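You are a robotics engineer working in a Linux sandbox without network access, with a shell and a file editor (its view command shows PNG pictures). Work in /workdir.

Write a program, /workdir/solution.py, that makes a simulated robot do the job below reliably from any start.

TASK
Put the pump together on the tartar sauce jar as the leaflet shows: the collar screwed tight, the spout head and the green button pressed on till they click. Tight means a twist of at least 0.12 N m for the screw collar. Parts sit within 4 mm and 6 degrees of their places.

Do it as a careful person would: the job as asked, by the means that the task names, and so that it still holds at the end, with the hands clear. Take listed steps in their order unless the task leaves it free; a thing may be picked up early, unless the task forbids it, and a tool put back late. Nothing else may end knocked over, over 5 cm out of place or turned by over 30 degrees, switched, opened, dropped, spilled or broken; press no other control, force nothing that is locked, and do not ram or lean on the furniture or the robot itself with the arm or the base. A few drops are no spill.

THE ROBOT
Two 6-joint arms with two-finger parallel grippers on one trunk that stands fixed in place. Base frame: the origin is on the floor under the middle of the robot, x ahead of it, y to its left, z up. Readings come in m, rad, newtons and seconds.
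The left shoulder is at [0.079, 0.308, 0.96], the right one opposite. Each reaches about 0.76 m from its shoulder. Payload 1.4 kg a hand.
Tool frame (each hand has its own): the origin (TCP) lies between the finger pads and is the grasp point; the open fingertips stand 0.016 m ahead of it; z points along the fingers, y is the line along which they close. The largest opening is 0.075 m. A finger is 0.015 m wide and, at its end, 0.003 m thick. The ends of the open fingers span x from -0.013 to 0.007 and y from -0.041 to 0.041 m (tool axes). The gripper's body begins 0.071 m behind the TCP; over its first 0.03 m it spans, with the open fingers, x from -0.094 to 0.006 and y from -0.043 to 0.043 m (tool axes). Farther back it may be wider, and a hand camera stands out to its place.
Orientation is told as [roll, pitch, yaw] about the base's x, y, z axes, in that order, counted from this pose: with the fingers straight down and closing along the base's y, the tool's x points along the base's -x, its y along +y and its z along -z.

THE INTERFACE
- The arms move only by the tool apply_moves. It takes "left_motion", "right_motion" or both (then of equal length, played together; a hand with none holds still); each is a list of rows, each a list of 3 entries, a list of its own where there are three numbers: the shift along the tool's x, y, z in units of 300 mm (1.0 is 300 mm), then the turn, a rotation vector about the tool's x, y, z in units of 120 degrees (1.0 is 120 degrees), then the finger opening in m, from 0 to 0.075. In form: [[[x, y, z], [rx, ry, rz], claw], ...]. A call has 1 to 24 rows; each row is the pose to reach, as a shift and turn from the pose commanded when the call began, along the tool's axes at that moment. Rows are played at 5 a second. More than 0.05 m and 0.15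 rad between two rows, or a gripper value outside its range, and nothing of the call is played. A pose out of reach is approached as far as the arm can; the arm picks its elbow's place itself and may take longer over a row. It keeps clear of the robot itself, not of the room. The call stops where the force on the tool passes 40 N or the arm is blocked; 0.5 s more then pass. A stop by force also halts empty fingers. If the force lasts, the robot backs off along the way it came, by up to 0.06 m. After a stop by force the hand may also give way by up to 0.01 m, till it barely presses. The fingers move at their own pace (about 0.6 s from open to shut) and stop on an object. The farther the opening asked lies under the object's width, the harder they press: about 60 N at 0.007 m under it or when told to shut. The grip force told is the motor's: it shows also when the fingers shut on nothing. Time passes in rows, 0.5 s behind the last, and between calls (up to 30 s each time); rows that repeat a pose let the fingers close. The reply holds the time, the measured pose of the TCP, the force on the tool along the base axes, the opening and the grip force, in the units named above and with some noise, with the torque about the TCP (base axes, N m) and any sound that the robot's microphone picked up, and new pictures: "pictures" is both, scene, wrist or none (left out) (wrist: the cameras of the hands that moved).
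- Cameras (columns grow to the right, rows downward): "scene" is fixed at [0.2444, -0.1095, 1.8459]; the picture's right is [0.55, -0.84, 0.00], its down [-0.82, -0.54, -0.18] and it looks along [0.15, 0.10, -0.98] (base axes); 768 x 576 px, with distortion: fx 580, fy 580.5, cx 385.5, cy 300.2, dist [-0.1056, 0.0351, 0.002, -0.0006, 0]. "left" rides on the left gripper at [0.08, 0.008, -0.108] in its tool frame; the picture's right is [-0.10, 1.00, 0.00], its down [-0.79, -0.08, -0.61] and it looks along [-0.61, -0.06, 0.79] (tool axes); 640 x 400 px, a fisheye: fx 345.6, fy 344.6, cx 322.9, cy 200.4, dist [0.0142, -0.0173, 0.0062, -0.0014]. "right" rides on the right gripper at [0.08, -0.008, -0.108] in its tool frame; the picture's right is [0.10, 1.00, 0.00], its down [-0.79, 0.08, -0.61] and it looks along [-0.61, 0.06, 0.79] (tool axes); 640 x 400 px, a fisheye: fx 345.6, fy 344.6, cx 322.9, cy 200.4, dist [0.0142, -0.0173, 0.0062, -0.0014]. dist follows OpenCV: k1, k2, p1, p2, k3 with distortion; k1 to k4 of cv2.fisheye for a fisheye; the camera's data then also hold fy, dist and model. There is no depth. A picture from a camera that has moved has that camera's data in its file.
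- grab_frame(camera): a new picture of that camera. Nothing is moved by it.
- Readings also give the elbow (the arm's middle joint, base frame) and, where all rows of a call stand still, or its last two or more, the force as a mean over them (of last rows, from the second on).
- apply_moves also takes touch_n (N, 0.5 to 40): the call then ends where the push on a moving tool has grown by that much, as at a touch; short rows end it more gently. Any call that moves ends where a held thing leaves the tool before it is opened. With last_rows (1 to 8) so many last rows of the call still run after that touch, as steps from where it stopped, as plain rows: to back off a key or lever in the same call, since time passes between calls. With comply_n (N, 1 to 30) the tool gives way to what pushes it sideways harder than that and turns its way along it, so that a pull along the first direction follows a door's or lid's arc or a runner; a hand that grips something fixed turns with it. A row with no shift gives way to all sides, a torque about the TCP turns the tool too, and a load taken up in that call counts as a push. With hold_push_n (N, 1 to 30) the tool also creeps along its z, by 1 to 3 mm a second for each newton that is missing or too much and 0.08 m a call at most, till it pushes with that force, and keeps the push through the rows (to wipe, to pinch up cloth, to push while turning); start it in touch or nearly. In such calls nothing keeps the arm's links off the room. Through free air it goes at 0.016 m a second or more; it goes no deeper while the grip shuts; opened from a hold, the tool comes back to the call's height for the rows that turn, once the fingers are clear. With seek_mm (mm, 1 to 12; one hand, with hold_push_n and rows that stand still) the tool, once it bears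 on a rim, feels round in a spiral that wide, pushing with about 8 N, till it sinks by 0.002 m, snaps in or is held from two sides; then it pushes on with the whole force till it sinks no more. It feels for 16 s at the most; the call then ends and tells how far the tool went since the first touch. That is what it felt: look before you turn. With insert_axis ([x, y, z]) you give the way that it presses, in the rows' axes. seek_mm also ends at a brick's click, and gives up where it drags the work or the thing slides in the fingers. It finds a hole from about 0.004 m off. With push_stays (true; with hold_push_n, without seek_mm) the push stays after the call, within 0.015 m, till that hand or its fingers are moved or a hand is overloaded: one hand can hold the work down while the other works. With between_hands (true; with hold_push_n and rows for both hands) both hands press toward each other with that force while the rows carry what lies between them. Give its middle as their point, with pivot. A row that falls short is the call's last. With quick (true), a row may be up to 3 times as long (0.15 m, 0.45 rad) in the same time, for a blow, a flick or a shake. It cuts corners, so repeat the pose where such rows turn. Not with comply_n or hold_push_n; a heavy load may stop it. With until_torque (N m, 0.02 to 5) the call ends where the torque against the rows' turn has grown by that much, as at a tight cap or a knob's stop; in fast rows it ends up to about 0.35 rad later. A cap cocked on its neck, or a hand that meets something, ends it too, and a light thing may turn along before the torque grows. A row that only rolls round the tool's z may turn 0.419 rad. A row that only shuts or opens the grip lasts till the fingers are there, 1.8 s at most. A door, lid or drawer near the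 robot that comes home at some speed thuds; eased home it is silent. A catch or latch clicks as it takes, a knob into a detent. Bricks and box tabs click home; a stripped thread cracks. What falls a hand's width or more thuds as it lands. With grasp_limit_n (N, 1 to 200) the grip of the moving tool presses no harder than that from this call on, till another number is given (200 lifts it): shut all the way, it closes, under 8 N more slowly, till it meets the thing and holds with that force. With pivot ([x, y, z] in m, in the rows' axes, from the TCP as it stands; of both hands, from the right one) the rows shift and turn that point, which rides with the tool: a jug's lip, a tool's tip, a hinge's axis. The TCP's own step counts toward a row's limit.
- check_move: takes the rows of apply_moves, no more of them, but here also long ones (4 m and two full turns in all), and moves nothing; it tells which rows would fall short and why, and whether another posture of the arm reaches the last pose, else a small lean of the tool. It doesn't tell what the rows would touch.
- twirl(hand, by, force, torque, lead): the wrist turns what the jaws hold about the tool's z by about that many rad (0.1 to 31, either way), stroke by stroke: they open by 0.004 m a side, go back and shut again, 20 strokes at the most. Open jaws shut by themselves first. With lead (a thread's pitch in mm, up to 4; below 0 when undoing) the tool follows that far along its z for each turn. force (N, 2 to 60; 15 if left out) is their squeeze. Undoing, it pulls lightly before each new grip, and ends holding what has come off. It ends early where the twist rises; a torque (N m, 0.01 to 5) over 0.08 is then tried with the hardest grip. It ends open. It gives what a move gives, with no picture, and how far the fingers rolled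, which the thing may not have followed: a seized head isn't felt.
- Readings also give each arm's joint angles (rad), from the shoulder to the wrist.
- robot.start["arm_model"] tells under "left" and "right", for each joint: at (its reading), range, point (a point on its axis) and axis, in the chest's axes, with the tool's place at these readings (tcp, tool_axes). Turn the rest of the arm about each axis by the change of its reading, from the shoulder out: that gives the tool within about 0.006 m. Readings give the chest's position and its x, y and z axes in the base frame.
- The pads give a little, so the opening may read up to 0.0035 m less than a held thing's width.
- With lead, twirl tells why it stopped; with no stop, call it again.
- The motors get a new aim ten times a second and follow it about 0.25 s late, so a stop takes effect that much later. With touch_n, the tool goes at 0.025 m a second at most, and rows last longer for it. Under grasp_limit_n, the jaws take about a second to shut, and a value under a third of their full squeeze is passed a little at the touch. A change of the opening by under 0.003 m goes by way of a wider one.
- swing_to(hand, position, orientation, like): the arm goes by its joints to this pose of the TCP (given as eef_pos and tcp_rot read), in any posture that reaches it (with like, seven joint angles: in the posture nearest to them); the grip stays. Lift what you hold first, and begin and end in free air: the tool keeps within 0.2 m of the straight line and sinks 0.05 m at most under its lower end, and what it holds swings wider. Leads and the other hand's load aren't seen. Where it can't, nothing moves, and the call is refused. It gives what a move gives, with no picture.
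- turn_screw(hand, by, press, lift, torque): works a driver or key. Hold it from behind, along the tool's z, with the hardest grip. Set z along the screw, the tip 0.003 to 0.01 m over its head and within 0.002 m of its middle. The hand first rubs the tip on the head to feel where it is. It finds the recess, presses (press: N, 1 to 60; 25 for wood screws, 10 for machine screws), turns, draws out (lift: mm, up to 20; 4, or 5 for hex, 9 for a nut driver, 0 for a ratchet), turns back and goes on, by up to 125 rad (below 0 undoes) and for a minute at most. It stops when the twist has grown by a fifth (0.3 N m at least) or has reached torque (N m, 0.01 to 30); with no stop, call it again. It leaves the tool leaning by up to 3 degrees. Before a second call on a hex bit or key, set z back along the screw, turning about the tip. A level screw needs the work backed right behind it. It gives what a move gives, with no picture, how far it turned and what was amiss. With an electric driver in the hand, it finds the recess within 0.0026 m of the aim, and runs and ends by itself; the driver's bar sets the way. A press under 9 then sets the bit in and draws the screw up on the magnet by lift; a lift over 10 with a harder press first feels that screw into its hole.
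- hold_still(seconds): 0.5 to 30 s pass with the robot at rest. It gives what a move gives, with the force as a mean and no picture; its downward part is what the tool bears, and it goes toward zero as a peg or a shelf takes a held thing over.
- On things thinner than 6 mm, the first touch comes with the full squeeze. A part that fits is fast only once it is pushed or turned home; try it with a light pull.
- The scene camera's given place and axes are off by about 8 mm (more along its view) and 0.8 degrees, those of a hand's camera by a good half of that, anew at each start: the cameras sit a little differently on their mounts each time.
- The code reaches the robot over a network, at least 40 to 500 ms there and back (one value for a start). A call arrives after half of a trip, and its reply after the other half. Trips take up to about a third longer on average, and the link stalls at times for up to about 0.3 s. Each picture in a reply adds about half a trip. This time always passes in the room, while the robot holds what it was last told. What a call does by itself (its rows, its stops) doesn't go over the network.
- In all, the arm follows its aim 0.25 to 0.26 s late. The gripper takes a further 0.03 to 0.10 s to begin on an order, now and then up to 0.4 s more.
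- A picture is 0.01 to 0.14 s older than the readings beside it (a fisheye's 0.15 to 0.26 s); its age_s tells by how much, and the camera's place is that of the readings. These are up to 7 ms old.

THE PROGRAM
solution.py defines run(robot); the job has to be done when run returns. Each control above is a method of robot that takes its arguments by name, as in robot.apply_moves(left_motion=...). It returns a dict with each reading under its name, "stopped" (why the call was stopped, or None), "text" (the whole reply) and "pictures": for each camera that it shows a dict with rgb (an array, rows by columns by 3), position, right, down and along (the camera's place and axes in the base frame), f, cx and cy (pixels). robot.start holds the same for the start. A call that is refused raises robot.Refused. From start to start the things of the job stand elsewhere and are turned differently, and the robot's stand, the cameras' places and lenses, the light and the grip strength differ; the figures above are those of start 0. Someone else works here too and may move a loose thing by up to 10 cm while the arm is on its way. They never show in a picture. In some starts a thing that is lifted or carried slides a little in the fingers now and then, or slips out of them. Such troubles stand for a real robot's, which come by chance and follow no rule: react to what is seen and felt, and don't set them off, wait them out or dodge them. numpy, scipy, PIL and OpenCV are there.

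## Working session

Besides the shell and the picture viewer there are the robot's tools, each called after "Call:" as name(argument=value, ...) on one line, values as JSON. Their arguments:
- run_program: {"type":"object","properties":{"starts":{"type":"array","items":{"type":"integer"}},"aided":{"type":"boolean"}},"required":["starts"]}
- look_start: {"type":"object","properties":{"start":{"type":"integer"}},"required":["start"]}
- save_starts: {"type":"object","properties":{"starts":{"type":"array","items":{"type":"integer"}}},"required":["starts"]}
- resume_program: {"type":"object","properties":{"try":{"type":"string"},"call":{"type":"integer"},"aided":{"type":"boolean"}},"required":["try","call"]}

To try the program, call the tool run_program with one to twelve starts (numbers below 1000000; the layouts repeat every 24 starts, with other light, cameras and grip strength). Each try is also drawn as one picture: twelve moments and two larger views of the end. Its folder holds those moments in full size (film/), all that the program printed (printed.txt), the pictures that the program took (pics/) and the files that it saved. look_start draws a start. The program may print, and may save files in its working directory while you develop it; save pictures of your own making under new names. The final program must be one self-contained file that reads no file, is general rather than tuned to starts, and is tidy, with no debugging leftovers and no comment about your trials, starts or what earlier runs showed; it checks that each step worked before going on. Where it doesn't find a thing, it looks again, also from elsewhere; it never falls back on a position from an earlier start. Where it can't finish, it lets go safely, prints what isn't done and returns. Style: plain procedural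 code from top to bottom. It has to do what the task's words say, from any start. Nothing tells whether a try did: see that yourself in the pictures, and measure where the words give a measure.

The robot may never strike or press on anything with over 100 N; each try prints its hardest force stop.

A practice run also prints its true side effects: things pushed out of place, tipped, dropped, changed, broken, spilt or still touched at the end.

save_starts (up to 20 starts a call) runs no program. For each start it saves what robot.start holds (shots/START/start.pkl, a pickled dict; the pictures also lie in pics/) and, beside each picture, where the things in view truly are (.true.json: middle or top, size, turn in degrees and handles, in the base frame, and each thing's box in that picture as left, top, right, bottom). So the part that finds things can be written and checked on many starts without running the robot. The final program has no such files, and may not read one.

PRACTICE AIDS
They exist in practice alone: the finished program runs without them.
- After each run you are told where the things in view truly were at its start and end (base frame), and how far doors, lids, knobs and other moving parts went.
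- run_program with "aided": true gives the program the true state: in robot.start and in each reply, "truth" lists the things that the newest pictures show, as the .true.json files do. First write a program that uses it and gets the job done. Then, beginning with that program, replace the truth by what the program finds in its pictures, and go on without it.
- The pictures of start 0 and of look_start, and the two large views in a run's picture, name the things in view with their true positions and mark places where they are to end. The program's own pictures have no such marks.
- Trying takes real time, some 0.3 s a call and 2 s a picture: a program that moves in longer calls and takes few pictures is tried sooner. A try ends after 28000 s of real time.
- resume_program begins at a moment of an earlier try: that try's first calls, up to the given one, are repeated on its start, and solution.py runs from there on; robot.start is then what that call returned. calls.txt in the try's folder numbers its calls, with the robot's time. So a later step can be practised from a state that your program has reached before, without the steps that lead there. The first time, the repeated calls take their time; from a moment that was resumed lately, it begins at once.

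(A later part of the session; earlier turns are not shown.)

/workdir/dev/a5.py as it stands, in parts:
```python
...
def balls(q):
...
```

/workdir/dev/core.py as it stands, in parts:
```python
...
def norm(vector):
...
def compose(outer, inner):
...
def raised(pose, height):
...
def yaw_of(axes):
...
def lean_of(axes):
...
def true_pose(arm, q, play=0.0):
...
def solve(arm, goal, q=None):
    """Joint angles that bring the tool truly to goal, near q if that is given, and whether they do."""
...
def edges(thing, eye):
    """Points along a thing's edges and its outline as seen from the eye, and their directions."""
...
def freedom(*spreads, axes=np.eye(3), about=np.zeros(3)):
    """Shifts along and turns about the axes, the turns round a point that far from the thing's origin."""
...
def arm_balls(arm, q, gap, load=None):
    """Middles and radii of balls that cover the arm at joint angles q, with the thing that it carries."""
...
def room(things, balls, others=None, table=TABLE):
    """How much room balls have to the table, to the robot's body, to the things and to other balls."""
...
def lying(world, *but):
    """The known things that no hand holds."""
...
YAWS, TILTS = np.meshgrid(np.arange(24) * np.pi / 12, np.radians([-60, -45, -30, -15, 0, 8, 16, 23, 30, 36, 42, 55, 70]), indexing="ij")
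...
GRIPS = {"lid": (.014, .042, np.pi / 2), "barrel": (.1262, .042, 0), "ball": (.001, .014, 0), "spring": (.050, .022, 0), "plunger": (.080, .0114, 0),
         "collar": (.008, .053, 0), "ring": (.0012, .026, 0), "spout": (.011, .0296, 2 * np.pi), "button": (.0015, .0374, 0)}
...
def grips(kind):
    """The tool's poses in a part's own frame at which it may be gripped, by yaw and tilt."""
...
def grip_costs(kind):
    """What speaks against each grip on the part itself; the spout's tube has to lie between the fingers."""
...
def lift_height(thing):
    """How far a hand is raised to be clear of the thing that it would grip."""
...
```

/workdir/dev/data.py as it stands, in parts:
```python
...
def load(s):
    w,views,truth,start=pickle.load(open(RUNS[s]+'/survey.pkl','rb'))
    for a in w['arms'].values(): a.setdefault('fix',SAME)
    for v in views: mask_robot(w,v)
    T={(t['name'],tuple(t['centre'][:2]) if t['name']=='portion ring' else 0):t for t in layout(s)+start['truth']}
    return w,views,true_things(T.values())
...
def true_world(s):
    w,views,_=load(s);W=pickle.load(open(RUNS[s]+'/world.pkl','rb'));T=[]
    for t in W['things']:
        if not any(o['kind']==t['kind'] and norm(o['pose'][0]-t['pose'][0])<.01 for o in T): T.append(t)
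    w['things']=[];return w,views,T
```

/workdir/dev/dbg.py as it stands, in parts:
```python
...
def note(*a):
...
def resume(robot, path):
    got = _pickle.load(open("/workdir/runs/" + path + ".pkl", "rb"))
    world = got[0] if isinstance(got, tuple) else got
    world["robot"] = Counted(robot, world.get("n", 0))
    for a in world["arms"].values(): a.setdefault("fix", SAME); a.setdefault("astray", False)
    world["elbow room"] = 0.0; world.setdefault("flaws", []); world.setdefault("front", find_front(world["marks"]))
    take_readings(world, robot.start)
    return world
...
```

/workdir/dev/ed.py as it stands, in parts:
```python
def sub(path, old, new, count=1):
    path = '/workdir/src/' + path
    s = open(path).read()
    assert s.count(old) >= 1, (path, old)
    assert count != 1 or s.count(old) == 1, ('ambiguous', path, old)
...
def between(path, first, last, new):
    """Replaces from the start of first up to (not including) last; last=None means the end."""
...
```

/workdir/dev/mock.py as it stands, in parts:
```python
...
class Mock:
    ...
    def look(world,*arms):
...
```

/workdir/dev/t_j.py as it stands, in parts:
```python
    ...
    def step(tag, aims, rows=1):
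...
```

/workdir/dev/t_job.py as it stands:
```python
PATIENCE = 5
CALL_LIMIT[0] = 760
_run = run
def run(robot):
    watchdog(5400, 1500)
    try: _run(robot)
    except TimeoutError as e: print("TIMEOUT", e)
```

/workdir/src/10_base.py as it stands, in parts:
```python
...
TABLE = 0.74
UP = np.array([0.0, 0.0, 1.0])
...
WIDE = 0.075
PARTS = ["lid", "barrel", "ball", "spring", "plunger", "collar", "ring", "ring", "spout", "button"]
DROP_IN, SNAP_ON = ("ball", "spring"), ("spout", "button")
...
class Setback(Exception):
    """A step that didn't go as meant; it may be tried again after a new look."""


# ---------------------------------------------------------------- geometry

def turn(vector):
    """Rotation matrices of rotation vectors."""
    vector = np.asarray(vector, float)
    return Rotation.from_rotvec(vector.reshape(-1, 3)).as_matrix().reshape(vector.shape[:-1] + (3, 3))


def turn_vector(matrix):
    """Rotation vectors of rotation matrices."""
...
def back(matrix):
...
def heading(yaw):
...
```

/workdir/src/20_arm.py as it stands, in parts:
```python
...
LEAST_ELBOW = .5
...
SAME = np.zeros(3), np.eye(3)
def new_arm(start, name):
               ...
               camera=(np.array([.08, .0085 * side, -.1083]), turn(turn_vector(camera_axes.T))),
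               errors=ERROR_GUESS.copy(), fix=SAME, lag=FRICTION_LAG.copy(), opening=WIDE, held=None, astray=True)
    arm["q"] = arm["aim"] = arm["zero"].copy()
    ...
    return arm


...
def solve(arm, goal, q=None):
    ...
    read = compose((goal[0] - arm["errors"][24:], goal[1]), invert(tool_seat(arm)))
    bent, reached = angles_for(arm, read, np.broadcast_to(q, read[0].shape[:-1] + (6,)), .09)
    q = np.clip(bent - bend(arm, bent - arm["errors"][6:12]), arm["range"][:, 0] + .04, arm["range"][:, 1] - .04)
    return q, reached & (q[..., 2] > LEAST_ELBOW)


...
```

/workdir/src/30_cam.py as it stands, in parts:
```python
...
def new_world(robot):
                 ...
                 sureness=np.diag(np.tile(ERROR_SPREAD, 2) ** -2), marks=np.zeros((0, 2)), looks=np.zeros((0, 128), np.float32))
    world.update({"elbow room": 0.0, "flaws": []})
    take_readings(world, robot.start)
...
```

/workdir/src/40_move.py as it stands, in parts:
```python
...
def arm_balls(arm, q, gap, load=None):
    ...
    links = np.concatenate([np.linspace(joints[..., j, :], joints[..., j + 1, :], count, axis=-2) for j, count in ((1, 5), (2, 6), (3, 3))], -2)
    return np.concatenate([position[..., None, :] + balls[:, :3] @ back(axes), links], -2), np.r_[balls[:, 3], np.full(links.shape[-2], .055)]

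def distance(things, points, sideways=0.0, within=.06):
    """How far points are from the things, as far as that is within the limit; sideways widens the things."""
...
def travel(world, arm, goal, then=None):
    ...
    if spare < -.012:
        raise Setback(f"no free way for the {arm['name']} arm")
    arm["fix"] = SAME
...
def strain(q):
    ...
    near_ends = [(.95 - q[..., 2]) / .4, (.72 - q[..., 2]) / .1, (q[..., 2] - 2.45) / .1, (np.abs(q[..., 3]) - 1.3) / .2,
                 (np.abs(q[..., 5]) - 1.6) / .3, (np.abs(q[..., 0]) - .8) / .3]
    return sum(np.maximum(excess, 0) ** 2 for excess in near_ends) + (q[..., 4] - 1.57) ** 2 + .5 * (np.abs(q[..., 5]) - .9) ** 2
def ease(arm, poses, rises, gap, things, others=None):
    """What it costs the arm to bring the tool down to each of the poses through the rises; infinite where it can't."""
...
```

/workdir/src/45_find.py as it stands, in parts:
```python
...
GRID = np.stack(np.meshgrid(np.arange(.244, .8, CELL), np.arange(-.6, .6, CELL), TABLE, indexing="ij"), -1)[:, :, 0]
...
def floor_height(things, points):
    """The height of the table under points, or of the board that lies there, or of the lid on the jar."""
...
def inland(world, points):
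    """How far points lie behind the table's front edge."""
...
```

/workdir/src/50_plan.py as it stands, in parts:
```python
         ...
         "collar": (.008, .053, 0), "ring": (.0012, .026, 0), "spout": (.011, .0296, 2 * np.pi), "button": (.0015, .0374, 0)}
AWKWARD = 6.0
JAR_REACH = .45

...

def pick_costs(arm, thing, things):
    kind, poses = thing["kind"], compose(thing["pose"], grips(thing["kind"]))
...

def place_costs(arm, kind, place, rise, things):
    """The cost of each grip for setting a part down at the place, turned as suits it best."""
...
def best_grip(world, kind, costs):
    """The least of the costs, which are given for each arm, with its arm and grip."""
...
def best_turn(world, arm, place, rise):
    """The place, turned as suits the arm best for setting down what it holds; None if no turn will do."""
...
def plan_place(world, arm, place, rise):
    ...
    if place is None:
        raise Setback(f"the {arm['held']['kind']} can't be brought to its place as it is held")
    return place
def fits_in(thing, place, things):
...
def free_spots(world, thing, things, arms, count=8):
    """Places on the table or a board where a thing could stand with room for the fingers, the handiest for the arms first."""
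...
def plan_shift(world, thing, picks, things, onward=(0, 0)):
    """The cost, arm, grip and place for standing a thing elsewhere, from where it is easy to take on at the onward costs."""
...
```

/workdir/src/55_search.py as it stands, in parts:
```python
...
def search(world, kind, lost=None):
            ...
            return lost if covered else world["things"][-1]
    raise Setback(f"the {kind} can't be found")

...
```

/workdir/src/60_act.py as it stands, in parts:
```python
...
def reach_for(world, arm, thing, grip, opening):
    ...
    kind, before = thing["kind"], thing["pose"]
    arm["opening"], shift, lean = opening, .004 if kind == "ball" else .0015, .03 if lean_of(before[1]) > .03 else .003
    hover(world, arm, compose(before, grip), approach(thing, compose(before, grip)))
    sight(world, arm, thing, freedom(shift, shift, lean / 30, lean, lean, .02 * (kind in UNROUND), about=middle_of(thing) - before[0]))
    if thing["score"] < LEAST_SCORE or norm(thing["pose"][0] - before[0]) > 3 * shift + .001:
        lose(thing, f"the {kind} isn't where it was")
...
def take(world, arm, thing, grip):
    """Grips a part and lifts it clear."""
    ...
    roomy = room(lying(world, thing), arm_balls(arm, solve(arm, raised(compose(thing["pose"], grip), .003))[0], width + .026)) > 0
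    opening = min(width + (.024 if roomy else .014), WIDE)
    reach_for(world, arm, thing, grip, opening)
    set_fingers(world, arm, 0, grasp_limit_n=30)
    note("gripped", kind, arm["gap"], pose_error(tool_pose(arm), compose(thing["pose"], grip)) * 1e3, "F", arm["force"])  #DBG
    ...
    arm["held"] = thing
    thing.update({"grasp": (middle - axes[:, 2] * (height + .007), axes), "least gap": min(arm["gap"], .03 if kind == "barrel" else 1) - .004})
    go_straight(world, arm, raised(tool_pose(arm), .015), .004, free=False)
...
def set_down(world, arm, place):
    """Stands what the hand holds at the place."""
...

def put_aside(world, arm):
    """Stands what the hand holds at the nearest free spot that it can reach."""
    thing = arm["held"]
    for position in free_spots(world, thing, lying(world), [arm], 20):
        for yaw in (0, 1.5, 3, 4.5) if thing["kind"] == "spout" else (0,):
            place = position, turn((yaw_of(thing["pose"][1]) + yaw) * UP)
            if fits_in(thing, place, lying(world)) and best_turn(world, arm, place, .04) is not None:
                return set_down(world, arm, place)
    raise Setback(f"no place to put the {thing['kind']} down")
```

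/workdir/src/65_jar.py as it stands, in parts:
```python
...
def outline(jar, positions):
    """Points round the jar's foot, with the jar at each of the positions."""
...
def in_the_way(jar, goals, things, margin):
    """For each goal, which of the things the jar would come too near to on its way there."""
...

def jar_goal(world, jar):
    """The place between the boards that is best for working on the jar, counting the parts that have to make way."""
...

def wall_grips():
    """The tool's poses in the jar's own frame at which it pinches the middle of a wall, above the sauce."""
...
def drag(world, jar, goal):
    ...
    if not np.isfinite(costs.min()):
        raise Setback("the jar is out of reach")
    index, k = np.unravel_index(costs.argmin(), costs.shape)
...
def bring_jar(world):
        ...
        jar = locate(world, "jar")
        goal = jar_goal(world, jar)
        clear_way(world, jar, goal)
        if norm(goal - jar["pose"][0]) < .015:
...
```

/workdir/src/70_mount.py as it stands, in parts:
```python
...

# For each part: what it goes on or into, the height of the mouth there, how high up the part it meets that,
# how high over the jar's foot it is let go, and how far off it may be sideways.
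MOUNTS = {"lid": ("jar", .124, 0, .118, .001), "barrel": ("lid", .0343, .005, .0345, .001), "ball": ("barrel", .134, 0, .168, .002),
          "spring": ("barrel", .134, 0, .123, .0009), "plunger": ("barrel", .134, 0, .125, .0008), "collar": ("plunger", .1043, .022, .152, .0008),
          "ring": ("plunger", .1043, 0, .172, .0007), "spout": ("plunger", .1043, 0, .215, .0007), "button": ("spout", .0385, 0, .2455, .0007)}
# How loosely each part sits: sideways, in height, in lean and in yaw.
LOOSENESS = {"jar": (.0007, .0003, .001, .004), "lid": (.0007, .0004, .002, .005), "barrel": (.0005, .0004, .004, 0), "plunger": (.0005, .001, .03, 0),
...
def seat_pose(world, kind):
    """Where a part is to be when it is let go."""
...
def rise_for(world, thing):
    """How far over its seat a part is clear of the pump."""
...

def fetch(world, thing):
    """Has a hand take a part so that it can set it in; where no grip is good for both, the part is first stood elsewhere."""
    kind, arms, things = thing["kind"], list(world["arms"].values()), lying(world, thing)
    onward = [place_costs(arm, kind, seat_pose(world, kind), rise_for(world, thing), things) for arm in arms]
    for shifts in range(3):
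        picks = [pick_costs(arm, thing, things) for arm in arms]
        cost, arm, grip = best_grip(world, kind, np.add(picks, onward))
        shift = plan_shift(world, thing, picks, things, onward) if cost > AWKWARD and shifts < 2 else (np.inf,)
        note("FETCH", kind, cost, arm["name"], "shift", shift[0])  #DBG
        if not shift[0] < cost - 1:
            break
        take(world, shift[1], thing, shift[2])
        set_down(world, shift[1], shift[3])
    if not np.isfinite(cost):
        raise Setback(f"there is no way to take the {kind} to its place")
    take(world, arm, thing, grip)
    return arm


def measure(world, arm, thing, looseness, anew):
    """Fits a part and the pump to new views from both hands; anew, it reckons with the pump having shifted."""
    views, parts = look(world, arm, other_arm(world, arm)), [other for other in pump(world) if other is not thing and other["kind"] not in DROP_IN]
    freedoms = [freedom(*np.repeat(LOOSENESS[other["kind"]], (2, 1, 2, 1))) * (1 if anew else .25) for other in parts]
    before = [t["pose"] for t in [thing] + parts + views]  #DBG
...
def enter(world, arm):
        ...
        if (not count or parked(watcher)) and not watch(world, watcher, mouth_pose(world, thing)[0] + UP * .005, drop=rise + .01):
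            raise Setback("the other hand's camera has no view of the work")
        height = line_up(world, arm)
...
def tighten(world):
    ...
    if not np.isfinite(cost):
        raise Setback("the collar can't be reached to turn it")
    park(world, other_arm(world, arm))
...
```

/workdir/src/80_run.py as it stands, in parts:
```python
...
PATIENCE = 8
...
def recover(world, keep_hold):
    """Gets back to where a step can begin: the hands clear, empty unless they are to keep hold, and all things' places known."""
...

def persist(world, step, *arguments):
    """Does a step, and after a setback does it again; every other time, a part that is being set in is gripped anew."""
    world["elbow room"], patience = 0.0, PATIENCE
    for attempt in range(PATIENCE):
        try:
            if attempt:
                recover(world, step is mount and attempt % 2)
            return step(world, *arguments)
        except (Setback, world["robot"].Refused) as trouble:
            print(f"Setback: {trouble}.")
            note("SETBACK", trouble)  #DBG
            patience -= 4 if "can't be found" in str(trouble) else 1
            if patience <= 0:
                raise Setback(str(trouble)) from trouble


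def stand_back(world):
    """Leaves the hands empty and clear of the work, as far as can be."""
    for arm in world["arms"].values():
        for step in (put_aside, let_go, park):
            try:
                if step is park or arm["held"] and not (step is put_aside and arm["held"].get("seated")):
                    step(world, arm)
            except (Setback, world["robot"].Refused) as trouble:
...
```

```bash
cd /workdir/dev; cat > a1c.py <<'EOF'
from data import *
import core,sys
core.note=lambda *a:None
L=int(sys.argv[1]);kind=sys.argv[2];gone=sys.argv[3].split(',')
w,views,T=true_world(L);things,_,behind=pickle.load(open('/workdir/dev/found/%d.pkl'%L,'rb'))
for t in things: print(t['kind'],np.round(t['pose'][0],3),round(np.degrees(yaw_of(t['pose'][1]))),round(np.degrees(lean_of(t['pose'][1]))))
w['things']=[t for t in things if t['kind'] not in gone]
t=max([t for t in things if t['kind']==kind],key=lambda t:t['pose'][0][0])
for a in w['arms'].values():
    poses=compose(t['pose'],grips(kind));ok=np.isfinite(grip_costs(kind))
    for rise in (0,lift_height(t)):
        q,r=solve(a,raised(poses,rise));free=room(lying(w),arm_balls(a,q,GRIPS[kind][1]+.014))
        reach=norm(true_pose(a,q)[0]-raised(poses,rise)[0])<.001
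        print(a['name'],'rise',rise)
        for k in range(4,YAWS.shape[1]):
            row=[f'{np.degrees(YAWS[y,k]):.0f}:{q[y,k,2]:.2f}/{free[y,k]*1e3:.0f}' for y in range(24) if reach[y,k] and ok[y,k]]
            if row: print('   tilt',round(np.degrees(TILTS[0,k])),*row)
EOF
timeout 100 python3 a1c.py 3 ring lid,barrel,ball,spring,plunger,collar,jar,button;  timeout 100 python3 a1c.py 20 spout lid,barrel,ball,spring,plunger,collar,jar,ring; cat /tmp/m1.txt | tail -3; tail -9 /tmp/m2.txt
```

```text
leaflet [0.77 0.03 0.74] 14 0
pump board [0.54 0.28 0.74] -1 0
spout board [ 0.53 -0.18  0.74] -1 0
jar [0.62 0.04 0.74] 84 0
lid [0.64 0.2  0.75] 71 0
ring [ 0.7  -0.16  0.74] 7 0
ring [0.4  0.11 0.74] 75 0
button [0.42 0.03 0.74] -22 0
spout [ 0.53 -0.23  0.75] -91 1
spring [0.55 0.33 0.75] -48 0
barrel [0.42 0.38 0.75] -61 0
plunger [ 0.61 -0.12  0.75] 25 0
collar [ 0.57 -0.31  0.74] -86 10
ball [0.42 0.24 0.75] 0 0
left rise 0
left rise 0.045
right rise 0
   tilt 42 0:0.75/-11 15:0.73/-10 30:0.52/1 345:0.63/-5
   tilt 55 0:1.20/-24 15:1.19/-24 30:1.07/-24 45:0.79/-24 315:0.22/-24 330:0.91/-24 345:1.12/-24
   tilt 70 0:1.44/-57 15:1.42/-57 30:1.32/-57 45:1.09/-57 60:0.57/-57 315:0.83/-57 330:1.19/-57 345:1.37/-57
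right rise 0.045
   tilt 42 0:0.71/29 15:0.69/22 30:0.45/35 345:0.58/31
   tilt 55 0:1.21/-5 15:1.19/-7 30:1.07/10 45:0.79/21 330:0.91/21 345:1.13/-0
   tilt 70 0:1.48/-20 15:1.47/-20 30:1.36/-20 45:1.14/-20 60:0.64/-18 315:0.88/-20 330:1.23/-20 345:1.41/-20
leaflet [0.67 0.13 0.74] -7 0
pump board [0.46 0.3  0.74] 0 0
spout board [ 0.44 -0.18  0.74] 0 0
jar [0.46 0.04 0.74] 8 0
lid [0.49 0.21 0.75] -5 0
ring [0.59 0.04 0.74] 20 0
ring [ 0.56 -0.03  0.74] -13 0
button [ 0.53 -0.18  0.75] 9 0
spout [0.33 0.07 0.74] -3 0
spring [ 0.35 -0.02  0.74] -20 0
barrel [0.35 0.16 0.74] 32 0
plunger [ 0.52 -0.12  0.75] 24 0
collar [ 0.37 -0.18  0.75] 34 0
ball [ 0.28 -0.12  0.74] 0 0
left rise 0
   tilt 0 0:1.77/5 15:1.81/5 30:1.86/5 330:1.73/5 345:1.75/5
   tilt 8 0:1.92/5 15:1.93/5 30:1.94/5 330:1.92/5 345:1.92/5
   tilt 16 0:2.06/-0 15:2.04/2 30:2.00/5 330:2.09/5 345:2.08/5
   tilt 23 0:2.17/-13 15:2.12/-11 30:2.05/1 330:2.23/5 345:2.21/-7
   tilt 30 0:2.28/-22 15:2.20/-19 30:2.09/-7 330:2.36/0 345:2.34/-15
   tilt 36 0:2.36/-28 15:2.26/-25 30:2.12/-12 330:2.47/-5 345:2.44/-21
   tilt 42 0:2.44/-32 15:2.31/-29 30:2.14/-16 330:2.58/-8 345:2.53/-25
   tilt 55 0:2.58/-36 15:2.40/-33 30:2.15/-19 330:2.75/-11 345:2.70/-29
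   tilt 70 0:2.67/-46 15:2.47/-46 30:2.09/-46
left rise 0.055
   tilt 0 0:1.71/31 15:1.75/31 30:1.80/31 330:1.67/31 345:1.68/31
   tilt 8 0:1.86/32 15:1.86/32 30:1.87/32 330:1.85/32 345:1.85/32
   tilt 16 0:1.99/32 15:1.97/32 30:1.94/31 330:2.02/31 345:2.01/31
   tilt 23 0:2.11/15 15:2.05/17 30:1.99/25 330:2.16/30 345:2.15/19
   tilt 30 0:2.22/-3 15:2.13/-1 30:2.03/8 330:2.30/14 345:2.27/2
   tilt 36 0:2.31/-18 15:2.20/-15 30:2.06/-5 330:2.42/2 345:2.38/-12
   tilt 42 0:2.39/-30 15:2.26/-27 30:2.09/-15 330:2.53/-7 345:2.48/-24
   tilt 55 0:2.56/-36 15:2.37/-33 30:2.12/-19 330:2.74/-11 345:2.68/-29
   tilt 70 0:2.71/-30 15:2.48/-27 30:2.09/-14 345:2.84/-23
right rise 0
   tilt 0 0:1.11/5 15:1.02/5 30:0.96/5 165:1.37/5 330:1.28/5 345:1.19/5
   tilt 8 0:1.27/5 15:1.25/5 30:1.24/5 165:1.31/5 330:1.31/5 345:1.29/5
   tilt 16 0:1.41/-0 15:1.44/2 30:1.46/5 165:1.22/5 330:1.32/5 345:1.37/5
   tilt 23 0:1.51/-13 15:1.58/-11 30:1.63/1 165:1.12/5 330:1.31/5 345:1.42/-7
   tilt 30 0:1.60/-22 15:1.71/-19 30:1.78/-7 165:1.00/4 330:1.30/0 345:1.46/-15
   tilt 36 0:1.67/-28 15:1.81/-25 30:1.90/-12 330:1.27/-5 345:1.49/-21
   tilt 42 0:1.73/-32 15:1.90/-29 30:2.01/-16 330:1.24/-8 345:1.51/-25
   tilt 55 0:1.84/-36 15:2.06/-33 30:2.20/-19 330:1.10/-11 345:1.52/-29
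   tilt 70 0:1.94/-46 15:2.18/-46 30:2.32/-46 345:1.47/-46
right rise 0.055
   tilt 0 0:1.02/31 15:0.94/31 30:0.86/31 165:1.31/31 330:1.21/31 345:1.12/31
   tilt 8 0:1.19/32 15:1.18/32 30:1.16/32 165:1.23/32 330:1.23/32 345:1.21/32
   tilt 16 0:1.34/31 15:1.37/31 30:1.39/31 165:1.14/32 330:1.24/32 345:1.29/32
   tilt 23 0:1.44/15 15:1.52/17 30:1.57/25 165:1.04/31 330:1.24/30 345:1.35/19
   tilt 30 0:1.54/-3 15:1.65/-1 30:1.73/8 165:0.91/31 330:1.23/14 345:1.40/2
   tilt 36 0:1.62/-18 15:1.76/-15 30:1.85/-5 330:1.21/2 345:1.43/-12
   tilt 42 0:1.69/-30 15:1.85/-27 30:1.97/-15 330:1.18/-7 345:1.46/-23
   tilt 55 0:1.82/-36 15:2.04/-33 30:2.18/-19 330:1.06/-11 345:1.49/-29
   tilt 70 0:1.95/-30 15:2.21/-27 30:2.36/-14 345:1.47/-23
L 10 OK sim 560 calls 209 pics 73 cpu 35
    goal [([0.44, 0.1], 0.43, 0.55)] drags [] clear []
     lid:l1.6 barrel:l0.4 ball:l1.4 spring:l0.9 plunger:l1.9 collar:r2.2 ring:l1.5 ring:l1.2 spout:l3.3 button:r1.7
     lid:l0.9 barrel:l0.6 ball:r1.9 spring:l1.1 plunger:r2.0 collar:r2.0 ring:l1.6 ring:r2.1 spout:linf>9.5 spout:r6.3>6.6 button:r1.6
Setback: there is no way to take the spout to its place.
Setback: there is no way to take the spout to its place.
Setback: there is no way to take the spout to its place.
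Setback: there is no way to take the spout to its place.
Setback: there is no way to take the spout to its place.
L 20 FAIL there is no way to take the spout to its place sim 489 calls 193 pics 61 cpu 55
    goal [([0.44, 0.05], 0.45, 0.51)] drags [('left', 0.1)] clear []
     lid:l0.9 barrel:l0.6 ball:r1.1 spring:l1.2 plunger:r1.6 collar:l1.6 ring:l2.0 ring:r1.8 spout:linf spout:linf spout:linf spout:linf spout:linf
```

```bash
cd /workdir/dev; (timeout 300 python3 mock.py 7 -v > /tmp/m7.txt 2>&1 &); timeout 300 python3 mock.py 13 -v > /tmp/m13.txt 2>&1; grep -n -B22 -m1 "SETBACK" /tmp/m7.txt | cut -c1-200; grep -n -B6 -m1 "SETBACK" /tmp/m13.txt | cut -c1-200;  timeout 100 python3 a1c.py 13 button lid,barrel,ball,spring,plunger,collar,ring,spout | cut -c1-200 | head -16
```

```text
236-line up ring 0 [  0.37   1.55 -16.62  -6.05 -13.07   0.01] height 22.1816
237-    nudge [ 0.75  0.77 -2.34  2.15  5.83  0.81] ask [0.   7.   0.   0.   5.54 0.  ] got [ 0.    7.    0.   -0.    5.54 -0.  ]
238-    nudge [ 0.51  0.58 -0.01 -2.23  1.39  0.56] ask [0.   0.   0.   0.   4.02 0.  ] got [ 0.    0.   -0.    0.    4.02  0.  ]
239-  settled 2 [ 0.14 -0.06 -0.04 -5.62  3.41 -0.12]
240-measure ring 0.30/100 [0. 0. 0. 0. 0. 0.] jar 0.30/100 [0. 0. 0. 0. 0. 0.] lid 0.30/100 [0. 0. 0. 0. 0. 0.] ring 0.30/100 [0. 0. 0. 0. 0. 0.] barrel 0.30/100 [0. 0. 0. 0. 0. 0.] plunger 0.30/100 [
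241-line up ring 1 [ 0.35 -0.19 -0.04 -5.64  3.38 -0.11] height 5.5944
242-dipped ring [ -0.19   0.09 -14.71  24.8   29.16  -0.11] F [0. 0. 0.]
243-  lowered ring 31.891 [-0.53 -0.74 -0.19  1.76 -0.29 -0.66] F [0. 0. 0.] [ -6. -18.  12. -16. -11. -11.]
244-  lowered ring 23.7008 [-0.69 -0.98 -0.33  1.92  0.01 -1.31] F [0. 0. 0.] [ -6. -18.  12. -16. -11. -11.]
245-touched ring [-1.46 -0.52 -3.01 15.68 23.13 -1.34] F [0. 0. 0.]
246-measure ring 0.30/100 [0. 0. 0. 0. 0. 0.] jar 0.30/100 [0. 0. 0. 0. 0. 0.] lid 0.30/100 [0. 0. 0. 0. 0. 0.] ring 0.30/100 [0. 0. 0. 0. 0. 0.] barrel 0.30/100 [0. 0. 0. 0. 0. 0.] plunger 0.30/100 [
247-SEAT ring 0.3 [0. 0. 0. 0. 0. 0.] height 182.7
248-grip spout [2.57  inf] [  0. -15.]
249-FETCH spout 2.5693 left shift inf
250-travel left 85 spare 0.0004 ends [19.01 34.4 ] rows 27
251-sight spout left score 0.3 100 moved [0. 0. 0. 0. 0. 0.] view [0. 0. 0. 0. 0. 0.] []
252-    nudge [ -2.71  -1.34  -7.05 -16.92  11.39   1.48] ask [ 0.   16.76  0.    0.    6.11  0.  ] got [ 0.   16.76  0.   -0.    6.11  0.  ]
253-  settled 1 [-0.29  0.89 -0.36 -5.78 -1.07  1.93]
254-reached spout [ 0.31 -0.95  1.37  5.78  1.07 -1.93] F [0. 0. 0.]
255-gripped spout 0.029 [ 0.31 -0.95  1.37  5.78  1.07 -1.93] F [0. 0. 0.]
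256-CHECKPOINT spout_taken call 202 t 523.0 cpu 40.0288
257-Setback: the spout can't be brought to its place as it is held.
258:SETBACK the spout can't be brought to its place as it is held
286-SEAT spout 0.3 [0. 0. 0. 0. 0. 0.] height 215.0
287-grip button [4.06 7.3 ] [15. 42.]
288-FETCH button 4.0635 left shift inf
289-travel right 1 spare 0.009 ends [27.71 35.  ] rows 28
290-travel left 140 spare -0.0142 ends [35.   12.72] rows 36
291-Setback: no free way for the left arm.
292:SETBACK no free way for the left arm
leaflet [ 0.72 -0.05  0.74] -1 0
pump board [0.51 0.26 0.74] -8 0
spout board [ 0.49 -0.23  0.74] 0 1
jar [0.57 0.   0.74] 33 0
lid [0.56 0.22 0.75] 61 0
ring [ 0.54 -0.38  0.74] -33 0
ring [ 0.68 -0.19  0.74] 17 0
button [ 0.34 -0.    0.74] 35 0
spout [ 0.42 -0.36  0.74] 52 0
spring [0.43 0.23 0.75] 0 0
barrel [0.38 0.07 0.74] 43 0
plunger [ 0.57 -0.16  0.75] 26 0
collar [ 0.35 -0.1   0.74] 108 10
ball [ 0.44 -0.03  0.74] 0 0
left rise 0
   tilt 0 0:1.60/2 15:1.67/2 30:1.73/2 165:1.73/2 180:1.67/2 195:1.60/2 210:1.53/2 225:1.47/2 240:1.42/2 255:1.39/2 270:1.37/2 285:1.37/2 300:1.39/2 315:1.42/2 330:1.47/2 345:1.53/2
```

```bash
cd /workdir; cat > /tmp/e3.py <<'EOF'
import sys; sys.path.insert(0,'/workdir/dev')
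from ed import *
sub('10_base.py','''may be tried again after a new look."""
''','''may be tried again after a new look."""


class NoWay(Setback):
    """No move was found that keeps the usual margins."""


class NotFound(Setback):
    """A thing didn't show in a search of the whole table."""
''')
A='20_arm.py'
sub(A,'opening=WIDE, held=None, astray=True)','opening=WIDE, held=None, astray=True, daring=0)')
sub(A,'''read[0].shape[:-1] + (6,)), .09)''','''read[0].shape[:-1] + (6,)), .09 - .02 * arm["daring"])''')
sub(A,'''reached & (q[..., 2] > LEAST_ELBOW)''','''reached & (q[..., 2] > LEAST_ELBOW - .08 * arm["daring"])''')
sub('30_cam.py','''{"elbow room": 0.0, "flaws": []}''','''{"elbow room": 0.0, "tried": [], "flaws": []}''')
M='40_move.py'
sub(M,'''    return np.concatenate([position[..., None, :] + balls[:, :3] @ back(axes), links], -2), np.r_[balls[:, 3], np.full(links.shape[-2], .055)]''',
'''    radii = np.r_[balls[:, 3], np.full(links.shape[-2], .055)] * (1 - .12 * arm["daring"])
    return np.concatenate([position[..., None, :] + balls[:, :3] @ back(axes), links], -2), radii''')
sub(M,'''raise Setback(f"no free way''','''raise NoWay(f"no free way''')
sub(M,'''(np.abs(q[..., 5]) - 1.6) / .3, (np.abs''','''(np.abs(q[..., 5]) - 1.6) / .3, (np.abs(q[..., 5]) - 1.87) / .05, (np.abs''')
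P='50_plan.py'
sub(P,'''raise Setback(f"the {arm['held']['kind']} can't be brought''','''raise NoWay(f"the {arm['held']['kind']} can't be brought''')
between(P,'def pick_costs(','def place_costs(','''def pick_costs(world, thing, things):
    """The cost of each grip for taking the thing, for each arm; grips like those that have led to a setback cost more."""
    kind, poses, costs = thing["kind"], compose(thing["pose"], grips(thing["kind"])), []
    for name, arm in world["arms"].items():
        cost = grip_costs(kind) + 40 * poses[1][..., 2, 1] ** 2
        usable = (cost < AWKWARD) & (norm(thing["pose"][0][:2] - arm["points"][0][:2]) < .76)
        cost[usable] += ease(arm, (poses[0][usable], poses[1][usable]), (0, .015, lift_height(thing)), min(GRIPS[kind][1] + .014, WIDE), things + [thing])
        for axes in [axes for who, what, axes in world["tried"] if (who, what) == (name, kind)]:
            cost += 1.5 * (norm(turn_vector(poses[1] @ axes.T)) < .45)
        costs.append(np.where(usable, cost, np.inf))
    return np.array(costs)


''')
sub('55_search.py','''raise Setback(f"the {kind} can't be found")''','''raise NotFound(f"the {kind} can't be found")''')
C='60_act.py'
sub(C,'''    opening = min(width + (.024 if roomy else .014), WIDE)
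''','''    opening = min(width + (.024 if roomy else .014), WIDE)
    world["last grip"] = arm["name"], kind, compose(thing["pose"], grip)[1]
''')
sub(C,'''    thing.update({"grasp": (middle''','''    thing.update({"home": thing["pose"][0], "grasp": (middle''')
between(C,'def put_aside(',None,'''def put_aside(world, arm):
    """Stands what the hand holds back where it was, or else at the nearest free spot that it can reach."""
    thing, things = arm["held"], lying(world)
    floors = floor_height(things, thing["home"] + heading(np.arange(12) * np.pi / 6) * .03)
    homes = [] if np.ptp(floors) or floors[0] > TABLE + .01 else [np.r_[thing["home"][:2], floors[0]]]
    for position in homes + free_spots(world, thing, things, [arm], 20):
        for yaw in np.arange(12) * .52 * (-1) ** np.arange(12) / 2 * 2 if thing["kind"] == "spout" else (0,):
            place = position, turn((yaw_of(thing["pose"][1]) + yaw) * UP)
            if fits_in(thing, place, things) and best_turn(world, arm, place, .04) is not None:
                return set_down(world, arm, place)
    raise NoWay(f"no place to put the {thing['kind']} down")


def shift(world, thing, ghosts):
    """Stands a part elsewhere, clear of the ghosts. Tells whether there was a way to."""
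    cost, arm, grip, place = plan_shift(world, thing, pick_costs(world, thing, lying(world, thing)), lying(world, thing) + ghosts)
    note("CLEAR", thing["kind"], cost, thing["pose"][0], place and place[0])  #DBG
    if arm:
        take(world, arm, thing, grip)
        set_down(world, arm, place)
    return bool(arm)


def loose_parts(world, *but):
    return [thing for thing in lying(world, *but) if thing["kind"] in GRIPS and not thing.get("seated")]


def make_room(world, thing, cost):
    """Stands the part elsewhere that does most to keep the hands from the thing, which costs so much to take. Tells whether it did."""
    near = [other for other in loose_parts(world, thing) if norm(other["pose"][0] - thing["pose"][0]) < .3]
    costs = [pick_costs(world, thing, lying(world, thing, other)).min() for other in near]
    for k in np.argsort(costs):
        ghosts = [dict(kind="jar", pose=(position, np.eye(3))) for position in (near[k]["pose"][0], thing["pose"][0])]
        if costs[k] < cost - 2 and shift(world, near[k], ghosts):
            return True
    return False

''')
sub(C,'np.arange(12) * .52 * (-1) ** np.arange(12) / 2 * 2 if','np.arange(12) * np.pi / 6 if')
J='65_jar.py'
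between(J,'def jar_goal(','def wall_grips(','''def pump_ghost(jar, position, until):
    """The pump as it will be, with the jar at the position, when a part's turn has come; its spout may point to any side."""
    kinds = [kind for kind in PARTS[:PARTS.index(until)] if kind not in DROP_IN]
    return [dict(jar, pose=(position, jar["pose"][1]))] + [
        dict(kind=kind, pose=(position + UP * MOUNTS[kind][3], jar["pose"][1] @ turn(UP * side * np.pi / 2)))
        for kind in kinds for side in range(4 if kind == "spout" else 1)]


def hemmed_in(world, jar, goal):
    """The parts that are better taken away before the pump stands at goal, and the cost of those that then stay hard to take."""
    fixed, parts, cost = [thing for thing in lying(world, jar) if thing["kind"] not in GRIPS], [], 0
    for thing in [thing for thing in loose_parts(world) if norm(thing["pose"][0] - goal) < .19]:
        later = pick_costs(world, thing, fixed + pump_ghost(jar, goal, thing["kind"])).min()
        if later > 2.8:
            now = pick_costs(world, thing, fixed + [jar]).min()
            parts += [thing] * int(now < later - 1)
            cost += min(now + 1, later, 20) - 2.8 if min(now + 1, later) > 2.8 else 0
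    return parts, cost


def jar_goal(world, jar):
    """The place between the boards that is best for working on the jar, counting the parts that have to make way, and those parts."""
    goals = np.vstack([jar["pose"][0], GRID[24:70:3, 100:200:3].reshape(-1, 3)])
    near, far = np.sort([norm(goals[:, :2] - arm["points"][0][:2]) for arm in world["arms"].values()], 0)
    cost = 60 * np.maximum(near - JAR_REACH, 0) + 20 * np.maximum(far - .52, 0) + 3 * norm(goals - goals[0]) + (norm(goals - goals[0]) > 0)
    cost[1:] += 200 * np.maximum(-inland(world, outline(jar, goals[1:])).min(-1), 0)
    goals, cost = goals[np.argsort(cost)[:250]], np.sort(cost)[:250]
    things = [thing for thing in lying(world, jar) if thing["kind"] != "leaflet"]
    weights = np.array([20 if "board" in thing["kind"] else 1.2 if thing["kind"] in ("ball", "spring", "lid") else .7 for thing in things])
    blocking = in_the_way(jar, goals, things, .012)
    cost += (.9 * blocking + .1 * in_the_way(jar, goals, things, .025)) @ weights
    best = np.inf, None, None
    for _ in range(12):
        k = cost.argmin()
        if cost[k] >= best[0]:
            break
        hemmed, extra = hemmed_in(world, jar, goals[k])
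        moved = blocking[k] | [any(thing is other for other in hemmed) for thing in things]
        total = cost[k] + extra + (moved & ~blocking[k]) @ weights
        note("  goal", goals[k], cost[k], total, [thing["kind"] for thing in hemmed])  #DBG
        if total < best[0]:
            best = total, goals[k], [thing for thing, must in zip(things, moved) if must and thing["kind"] in GRIPS]
        cost[(norm(goals - goals[k]) < .02) & (norm(goals - jar["pose"][0]) > 0) | (np.arange(len(cost)) == k)] = np.inf
    note("jar goal", best[1], "from", jar["pose"][0], best[0], *np.sort([norm(best[1][:2] - arm["points"][0][:2]) for arm in world["arms"].values()]))  #DBG
    return best[1:]


def clear_way(world, jar, goal, parts):
    """Stands the parts elsewhere, and those that lean on the jar, the easiest first."""
    ghosts = [dict(jar, pose=(position, jar["pose"][1])) for position in np.linspace(jar["pose"][0], goal, 4)[1:3]]
    parts = [thing for thing in loose_parts(world) if any(thing is other for other in parts)
             or lean_of(thing["pose"][1]) > .4 and distance([jar], edges(thing, UP)[0]).min() < .004]
    while parts:
        thing = parts.pop(np.argmin([pick_costs(world, thing, lying(world, thing)).min() for thing in parts]))
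        if not shift(world, thing, ghosts + pump_ghost(jar, goal, thing["kind"])) and in_the_way(jar, goal[None], [thing], .006).any():
            raise NoWay(f"the {thing['kind']} can't be taken out of the jar's way")


''')
sub(J,'raise Setback("the jar is out of reach")','raise NoWay("the jar is out of reach")')
sub(J,'''        goal = jar_goal(world, jar)
        clear_way(world, jar, goal)''','''        goal, parts = jar_goal(world, jar)
        clear_way(world, jar, goal, parts)''')
T='70_mount.py'
s=open('/workdir/src/'+T).read()
i=s.index('# For each part: what it goes on');k=s.index('# How loosely')
block=s[i:k];open('/workdir/src/'+T,'w').write(s[:i]+s[k:])
sub(P,'AWKWARD = 6.0\n',block+'AWKWARD = 6.0\n')
between(T,'def fetch(','def measure(','''def fetch(world, thing):
    """Has a hand take a part so that it can set it in. Where no grip is good for both, the part or one beside it is first stood elsewhere."""
    kind = thing["kind"]
    for tries in range(4):
        things = lying(world, thing)
        onward = [place_costs(arm, kind, seat_pose(world, kind), rise_for(world, thing), things) for arm in world["arms"].values()]
        picks = pick_costs(world, thing, things)
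        cost, arm, grip = best_grip(world, kind, picks + onward)
        if tries < 2 and picks.min() > AWKWARD - 1 and make_room(world, thing, picks.min()):
            continue
        relay = plan_shift(world, thing, picks, things, onward) if cost > AWKWARD and tries < 3 else (np.inf,)
        note("FETCH", kind, cost, arm["name"], "shift", relay[0])  #DBG
        if not relay[0] < cost - 1:
            break
        take(world, relay[1], thing, relay[2])
        set_down(world, relay[1], relay[3])
    if not np.isfinite(cost):
        raise NoWay(f"there is no way to take the {kind} to its place")
    take(world, arm, thing, grip)
    return arm


''')
sub(T,'raise Setback("the other hand','raise NoWay("the other hand')
sub(T,'raise Setback("the collar can\'t be reached','raise NoWay("the collar can\'t be reached')
R='80_run.py'
between(R,'def persist(','def stand_back','''def persist(world, step, *arguments):
    """Does a step, and after a setback does it again: with another grip, and with smaller margins where there was no way."""
    world.update({"elbow room": 0.0, "tried": []})
    patience, daring = PATIENCE, 0
    for attempt in range(PATIENCE):
        for arm in world["arms"].values():
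            arm["daring"] = min(daring, 2)
        try:
            if attempt:
                recover(world, step is mount and attempt % 2)
            world["last grip"] = None
            return step(world, *arguments)
        except (Setback, world["robot"].Refused) as trouble:
            print(f"Setback: {trouble}.")
            note("SETBACK", trouble)  #DBG
            world["tried"] += filter(None, [world.pop("last grip", None)])
            daring += isinstance(trouble, NoWay)
            patience -= 4 if isinstance(trouble, NotFound) else 1
            if patience <= 0:
                raise Setback(str(trouble)) from trouble


''')
sub(R,'''            world["last grip"] = None
''','''            world.pop("last grip", None)
''')
sub(R,'''            world["tried"] += filter(None, [world.pop("last grip", None)])
''','''            if "last grip" in world:
                world["tried"].append(world.pop("last grip"))
''')
sub(C,'''    arm["opening"], shift, lean = opening, .004 if kind == "ball" else .0015,''','''    arm["opening"], stray, lean = opening, .004 if kind == "ball" else .0015,''')
sub(C,'freedom(shift, shift, lean / 30','freedom(stray, stray, lean / 30')
sub(C,'> 3 * shift + .001','> 3 * stray + .001')
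EOF
python3 /tmp/e3.py; grep -n "shift" src/20_arm.py | head; sed -i 's/def shift(world, thing, ghosts)/def move_away(world, thing, ghosts)/; s/and shift(world, near/and move_away(world, near/; s/if not shift(world, thing, ghosts/if not move_away(world, thing, ghosts/' src/60_act.py src/65_jar.py
python3 - <<'EOF'
p='/workdir/dev/dbg.py';s=open(p).read()
s=s.replace('a.setdefault("astray", False)','a.setdefault("astray", False); a["daring"] = 0').replace('world.setdefault("flaws", []);','world.setdefault("flaws", []); world["tried"] = [];')
open(p,'w').write(s)
p='/workdir/dev/data.py';s=open(p).read()
s=s.replace("a.setdefault('fix',SAME)","a.setdefault('fix',SAME);a['daring']=0").replace("    w['things']=[];return","    w['tried']=[];w['things']=[];return")
open(p,'w').write(s)
EOF
dev/build.sh dev/t_job.py; cd dev;  (timeout 570 python3 mock.py 3 7 13 21 11 5 > /tmp/m1.txt 2>&1 &) ; timeout 570 python3 mock.py 20 19 22 23 8 0 > /tmp/m2.txt 2>&1; sleep 20; cat /tmp/m1.txt /tmp/m2.txt
```

```text
4:# What parts the true tool from the one that is read: the tool's seat (shift, turn), the joints'
5:# zeros, their sag under the arm's weight, their play, and the shift of the arm's foot.
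154:            shift, axes = compose(invert(chain(arm, arm["aim"])[0]), chain(arm, rows)[0])
155:            request[name + "_motion"] = [[s, t, arm["opening"]] for s, t in zip((shift / .3).tolist(), (turn_vector(axes) / np.radians(120)).tolist())]
L 3 OK sim 674 calls 258 pics 81 cpu 47
    goal [([0.44, 0.05], 0.45, 0.51)] drags [('left', 0.6)] clear [('ring', 0.2), ('button', 0.3), ('spout', 1.0)]
     lid:l1.5 barrel:l0.5 ball:l0.7 spring:l1.0 plunger:r1.7 collar:r1.9 ring:r2.7 ring:l1.4 spout:r4.0 button:l0.8
Setback: the spout can't be brought to its place as it is held.
L 7 OK sim 655 calls 245 pics 77 cpu 63
    goal [([0.41, 0.1], 0.4, 0.53)] drags [('left', 0.6)] clear [('spout', 0.9)]
     lid:l0.9 barrel:l0.4 ball:l1.2 spring:l1.0 plunger:l1.7 collar:r1.8 ring:r2.0 ring:l1.4 spout:l2.6 button:l1.0
L 13 OK sim 679 calls 260 pics 83 cpu 52
    goal [([0.42, 0.04], 0.45, 0.5)] drags [('left', 0.5)] clear [('barrel', 0.0), ('button', 0.4), ('ball', 0.7)]
     lid:l1.0 barrel:l0.6 ball:r0.9 spring:l1.1 plunger:r1.7 collar:r1.5 ring:r1.7 ring:r2.4 spout:r1.7 button:l0.7
L 21 OK sim 630 calls 232 pics 77 cpu 57
    goal [([0.4, -0.01], 0.45, 0.46)] drags [('right', 0.7)] clear [('lid', 0.9)]
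     lid:l0.9 barrel:l0.6 ball:r1.4 spring:l1.1 plunger:r1.1 collar:r1.4 ring:l4.8 ring:r2.6 spout:r2.4 button:r0.7
L 11 OK sim 608 calls 231 pics 77 cpu 39
    goal [([0.44, 0.04], 0.46, 0.51)] drags [('left', 0.6)] clear [('ball', 2.2)]
     lid:l0.9 barrel:l0.6 ball:l1.0 spring:l1.1 plunger:r1.7 collar:r2.2 ring:r1.7 ring:r1.7 spout:r4.3 button:l1.0
L 5 OK sim 529 calls 203 pics 73 cpu 29
    goal [([0.44, 0.07], 0.45, 0.53)] drags [] clear []
     lid:l1.1 barrel:l0.6 ball:l0.9 spring:l1.6 plunger:r1.9 collar:r3.2 ring:r2.7 ring:r6.0 spout:r2.8 button:r2.1
L 20 OK sim 626 calls 235 pics 77 cpu 82
    goal [([0.44, 0.03], 0.46, 0.5)] drags [('left', 0.1)] clear []
     lid:l0.9 barrel:l0.6 ball:r0.9 spring:l1.2 plunger:r1.6 collar:r1.4 ring:l2.0 ring:r1.7 spout:linf>5.2 spout:r2.3 button:r1.2
Traceback (most recent call last):
  File "/workdir/dev/mock.py", line 78, in run_layout
    core.persist(w,core.mount,kind,core.PARTS[:i+1].count(kind))
    ~~~~~~~~~~~~^^^^^^^^^^^^^^^^^^^^^^^^^^^^^^^^^^^^^^^^^^^^^^^^
  File "/workdir/dev/core.py", line 2252, in persist
    recover(world, step is mount and attempt % 2)
    ~~~~~~~^^^^^^^^^^^^^^^^^^^^^^^^^^^^^^^^^^^^^^
  File "/workdir/dev/core.py", line 2237, in recover
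    find_again(world, thing)
    ~~~~~~~~~~^^^^^^^^^^^^^^
  File "/workdir/dev/core.py", line 2223, in find_again
    search(world, kind, thing)
    ~~~~~~^^^^^^^^^^^^^^^^^^^^
  File "/workdir/dev/core.py", line 1589, in search
    views += views_of(world, np.array([x, y, TABLE + (.17 if kind == "jar" else .05)]))
             ~~~~~~~~^^^^^^^^^^^^^^^^^^^^^^^^^^^^^^^^^^^^^^^^^^^^^^^^^^^^^^^^^^^^^^^^^^
  File "/workdir/dev/core.py", line 1560, in views_of
    if watch(world, arm, target, toward + aside, slopes=(.9, .7, 1.1), distances=(.26, .3, .36)) and (aside < 0 or norm(arm["q"] - before) > .1):
       ~~~~~^^^^^^^^^^^^^^^^^^^^^^^^^^^^^^^^^^^^^^^^^^^^^^^^^^^^^^^^^^^^^^^^^^^^^^^^^^^^^^^^^^^^
  File "/workdir/dev/core.py", line 1148, in watch
    travel(world, arm, solve(arm, (poses[0][k], poses[1][k]))[0])
    ~~~~~~^^^^^^^^^^^^^^^^^^^^^^^^^^^^^^^^^^^^^^^^^^^^^^^^^^^^^^^
  File "/workdir/dev/core.py", line 1056, in travel
    go_along(world, arm, path)
    ~~~~~~~~^^^^^^^^^^^^^^^^^^
  File "/workdir/dev/core.py", line 989, in go_along
    reply = follow(world, {arm["name"]: path + path[-1:]}, free, **options)
  File "/workdir/dev/core.py", line 304, in follow
    reply = command(world, {name: lead(world["arms"][name], path) for name, path in paths.items()}, **options)
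  File "/workdir/dev/core.py", line 268, in command
    reply = world["robot"].apply_moves(**request)
  File "/workdir/dev/mock.py", line 26, in apply_moves
    assert norm(e[:3])<=.05 and norm(e[3:])<=.15 and 0<=op<=WIDE,(e,op)
           ^^^^^^^^^^^^^^^^^^^^^^^^^^^^^^^^^^^^^^^^^^^^^^^^^^^^^
AssertionError: (array([ 0.04,  0.02, -0.03, -0.02, -0.02,  0.02]), 0.075)
Setback: the fingers missed the button.
L 19 CRASH sim 604 calls 230 pics 71 cpu 42
    goal [([0.45, 0.09], 0.44, 0.55)] drags [('left', 0.8)] clear []
     lid:l0.9 barrel:l0.6 ball:r1.9 spring:l1.1 plunger:r2.0 collar:r2.0 ring:l1.6 ring:r2.1 spout:linf>10.7 spout:r7.5>7.8 button:r1.6
L 22 OK sim 614 calls 232 pics 77 cpu 43
    goal [([0.41, 0.03], 0.44, 0.48)] drags [('right', 0.1)] clear []
     lid:l1.0 barrel:l0.9 ball:l0.9 spring:l1.1 plunger:r1.4 collar:r1.4 ring:r2.1 ring:r1.5 spout:linf>2.4 spout:r2.2 button:r0.9
L 23 OK sim 601 calls 227 pics 77 cpu 44
    goal [([0.44, -0.06], 0.45, 0.52)] drags [('right', 0.4)] clear [('barrel', 0.1)]
     lid:l1.2 barrel:r0.5 ball:l1.2 spring:l1.5 plunger:r1.1 collar:r1.1 ring:r1.3 ring:r3.4 spout:r1.6 button:r0.7
L 8 OK sim 612 calls 241 pics 79 cpu 49
    goal [([0.41, -0.02], 0.45, 0.48)] drags [('left', 0.8)] clear [('spring', 0.8), ('lid', 0.9)]
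     lid:l1.0 barrel:l0.8 ball:l0.8 spring:r1.1 plunger:r1.3 collar:r2.8 ring:r1.4 ring:r2.0 spout:r2.0 button:r2.8
L 0 OK sim 588 calls 225 pics 79 cpu 47
    goal [([0.39, -0.09], 0.39, 0.51)] drags [('right', 0.1)] clear [('barrel', 4.4)]
     lid:l1.4 barrel:r0.4 ball:r0.7 spring:l2.0 plunger:r1.1 collar:r1.1 ring:r1.8 ring:r2.3 spout:r1.4 button:r1.3
```

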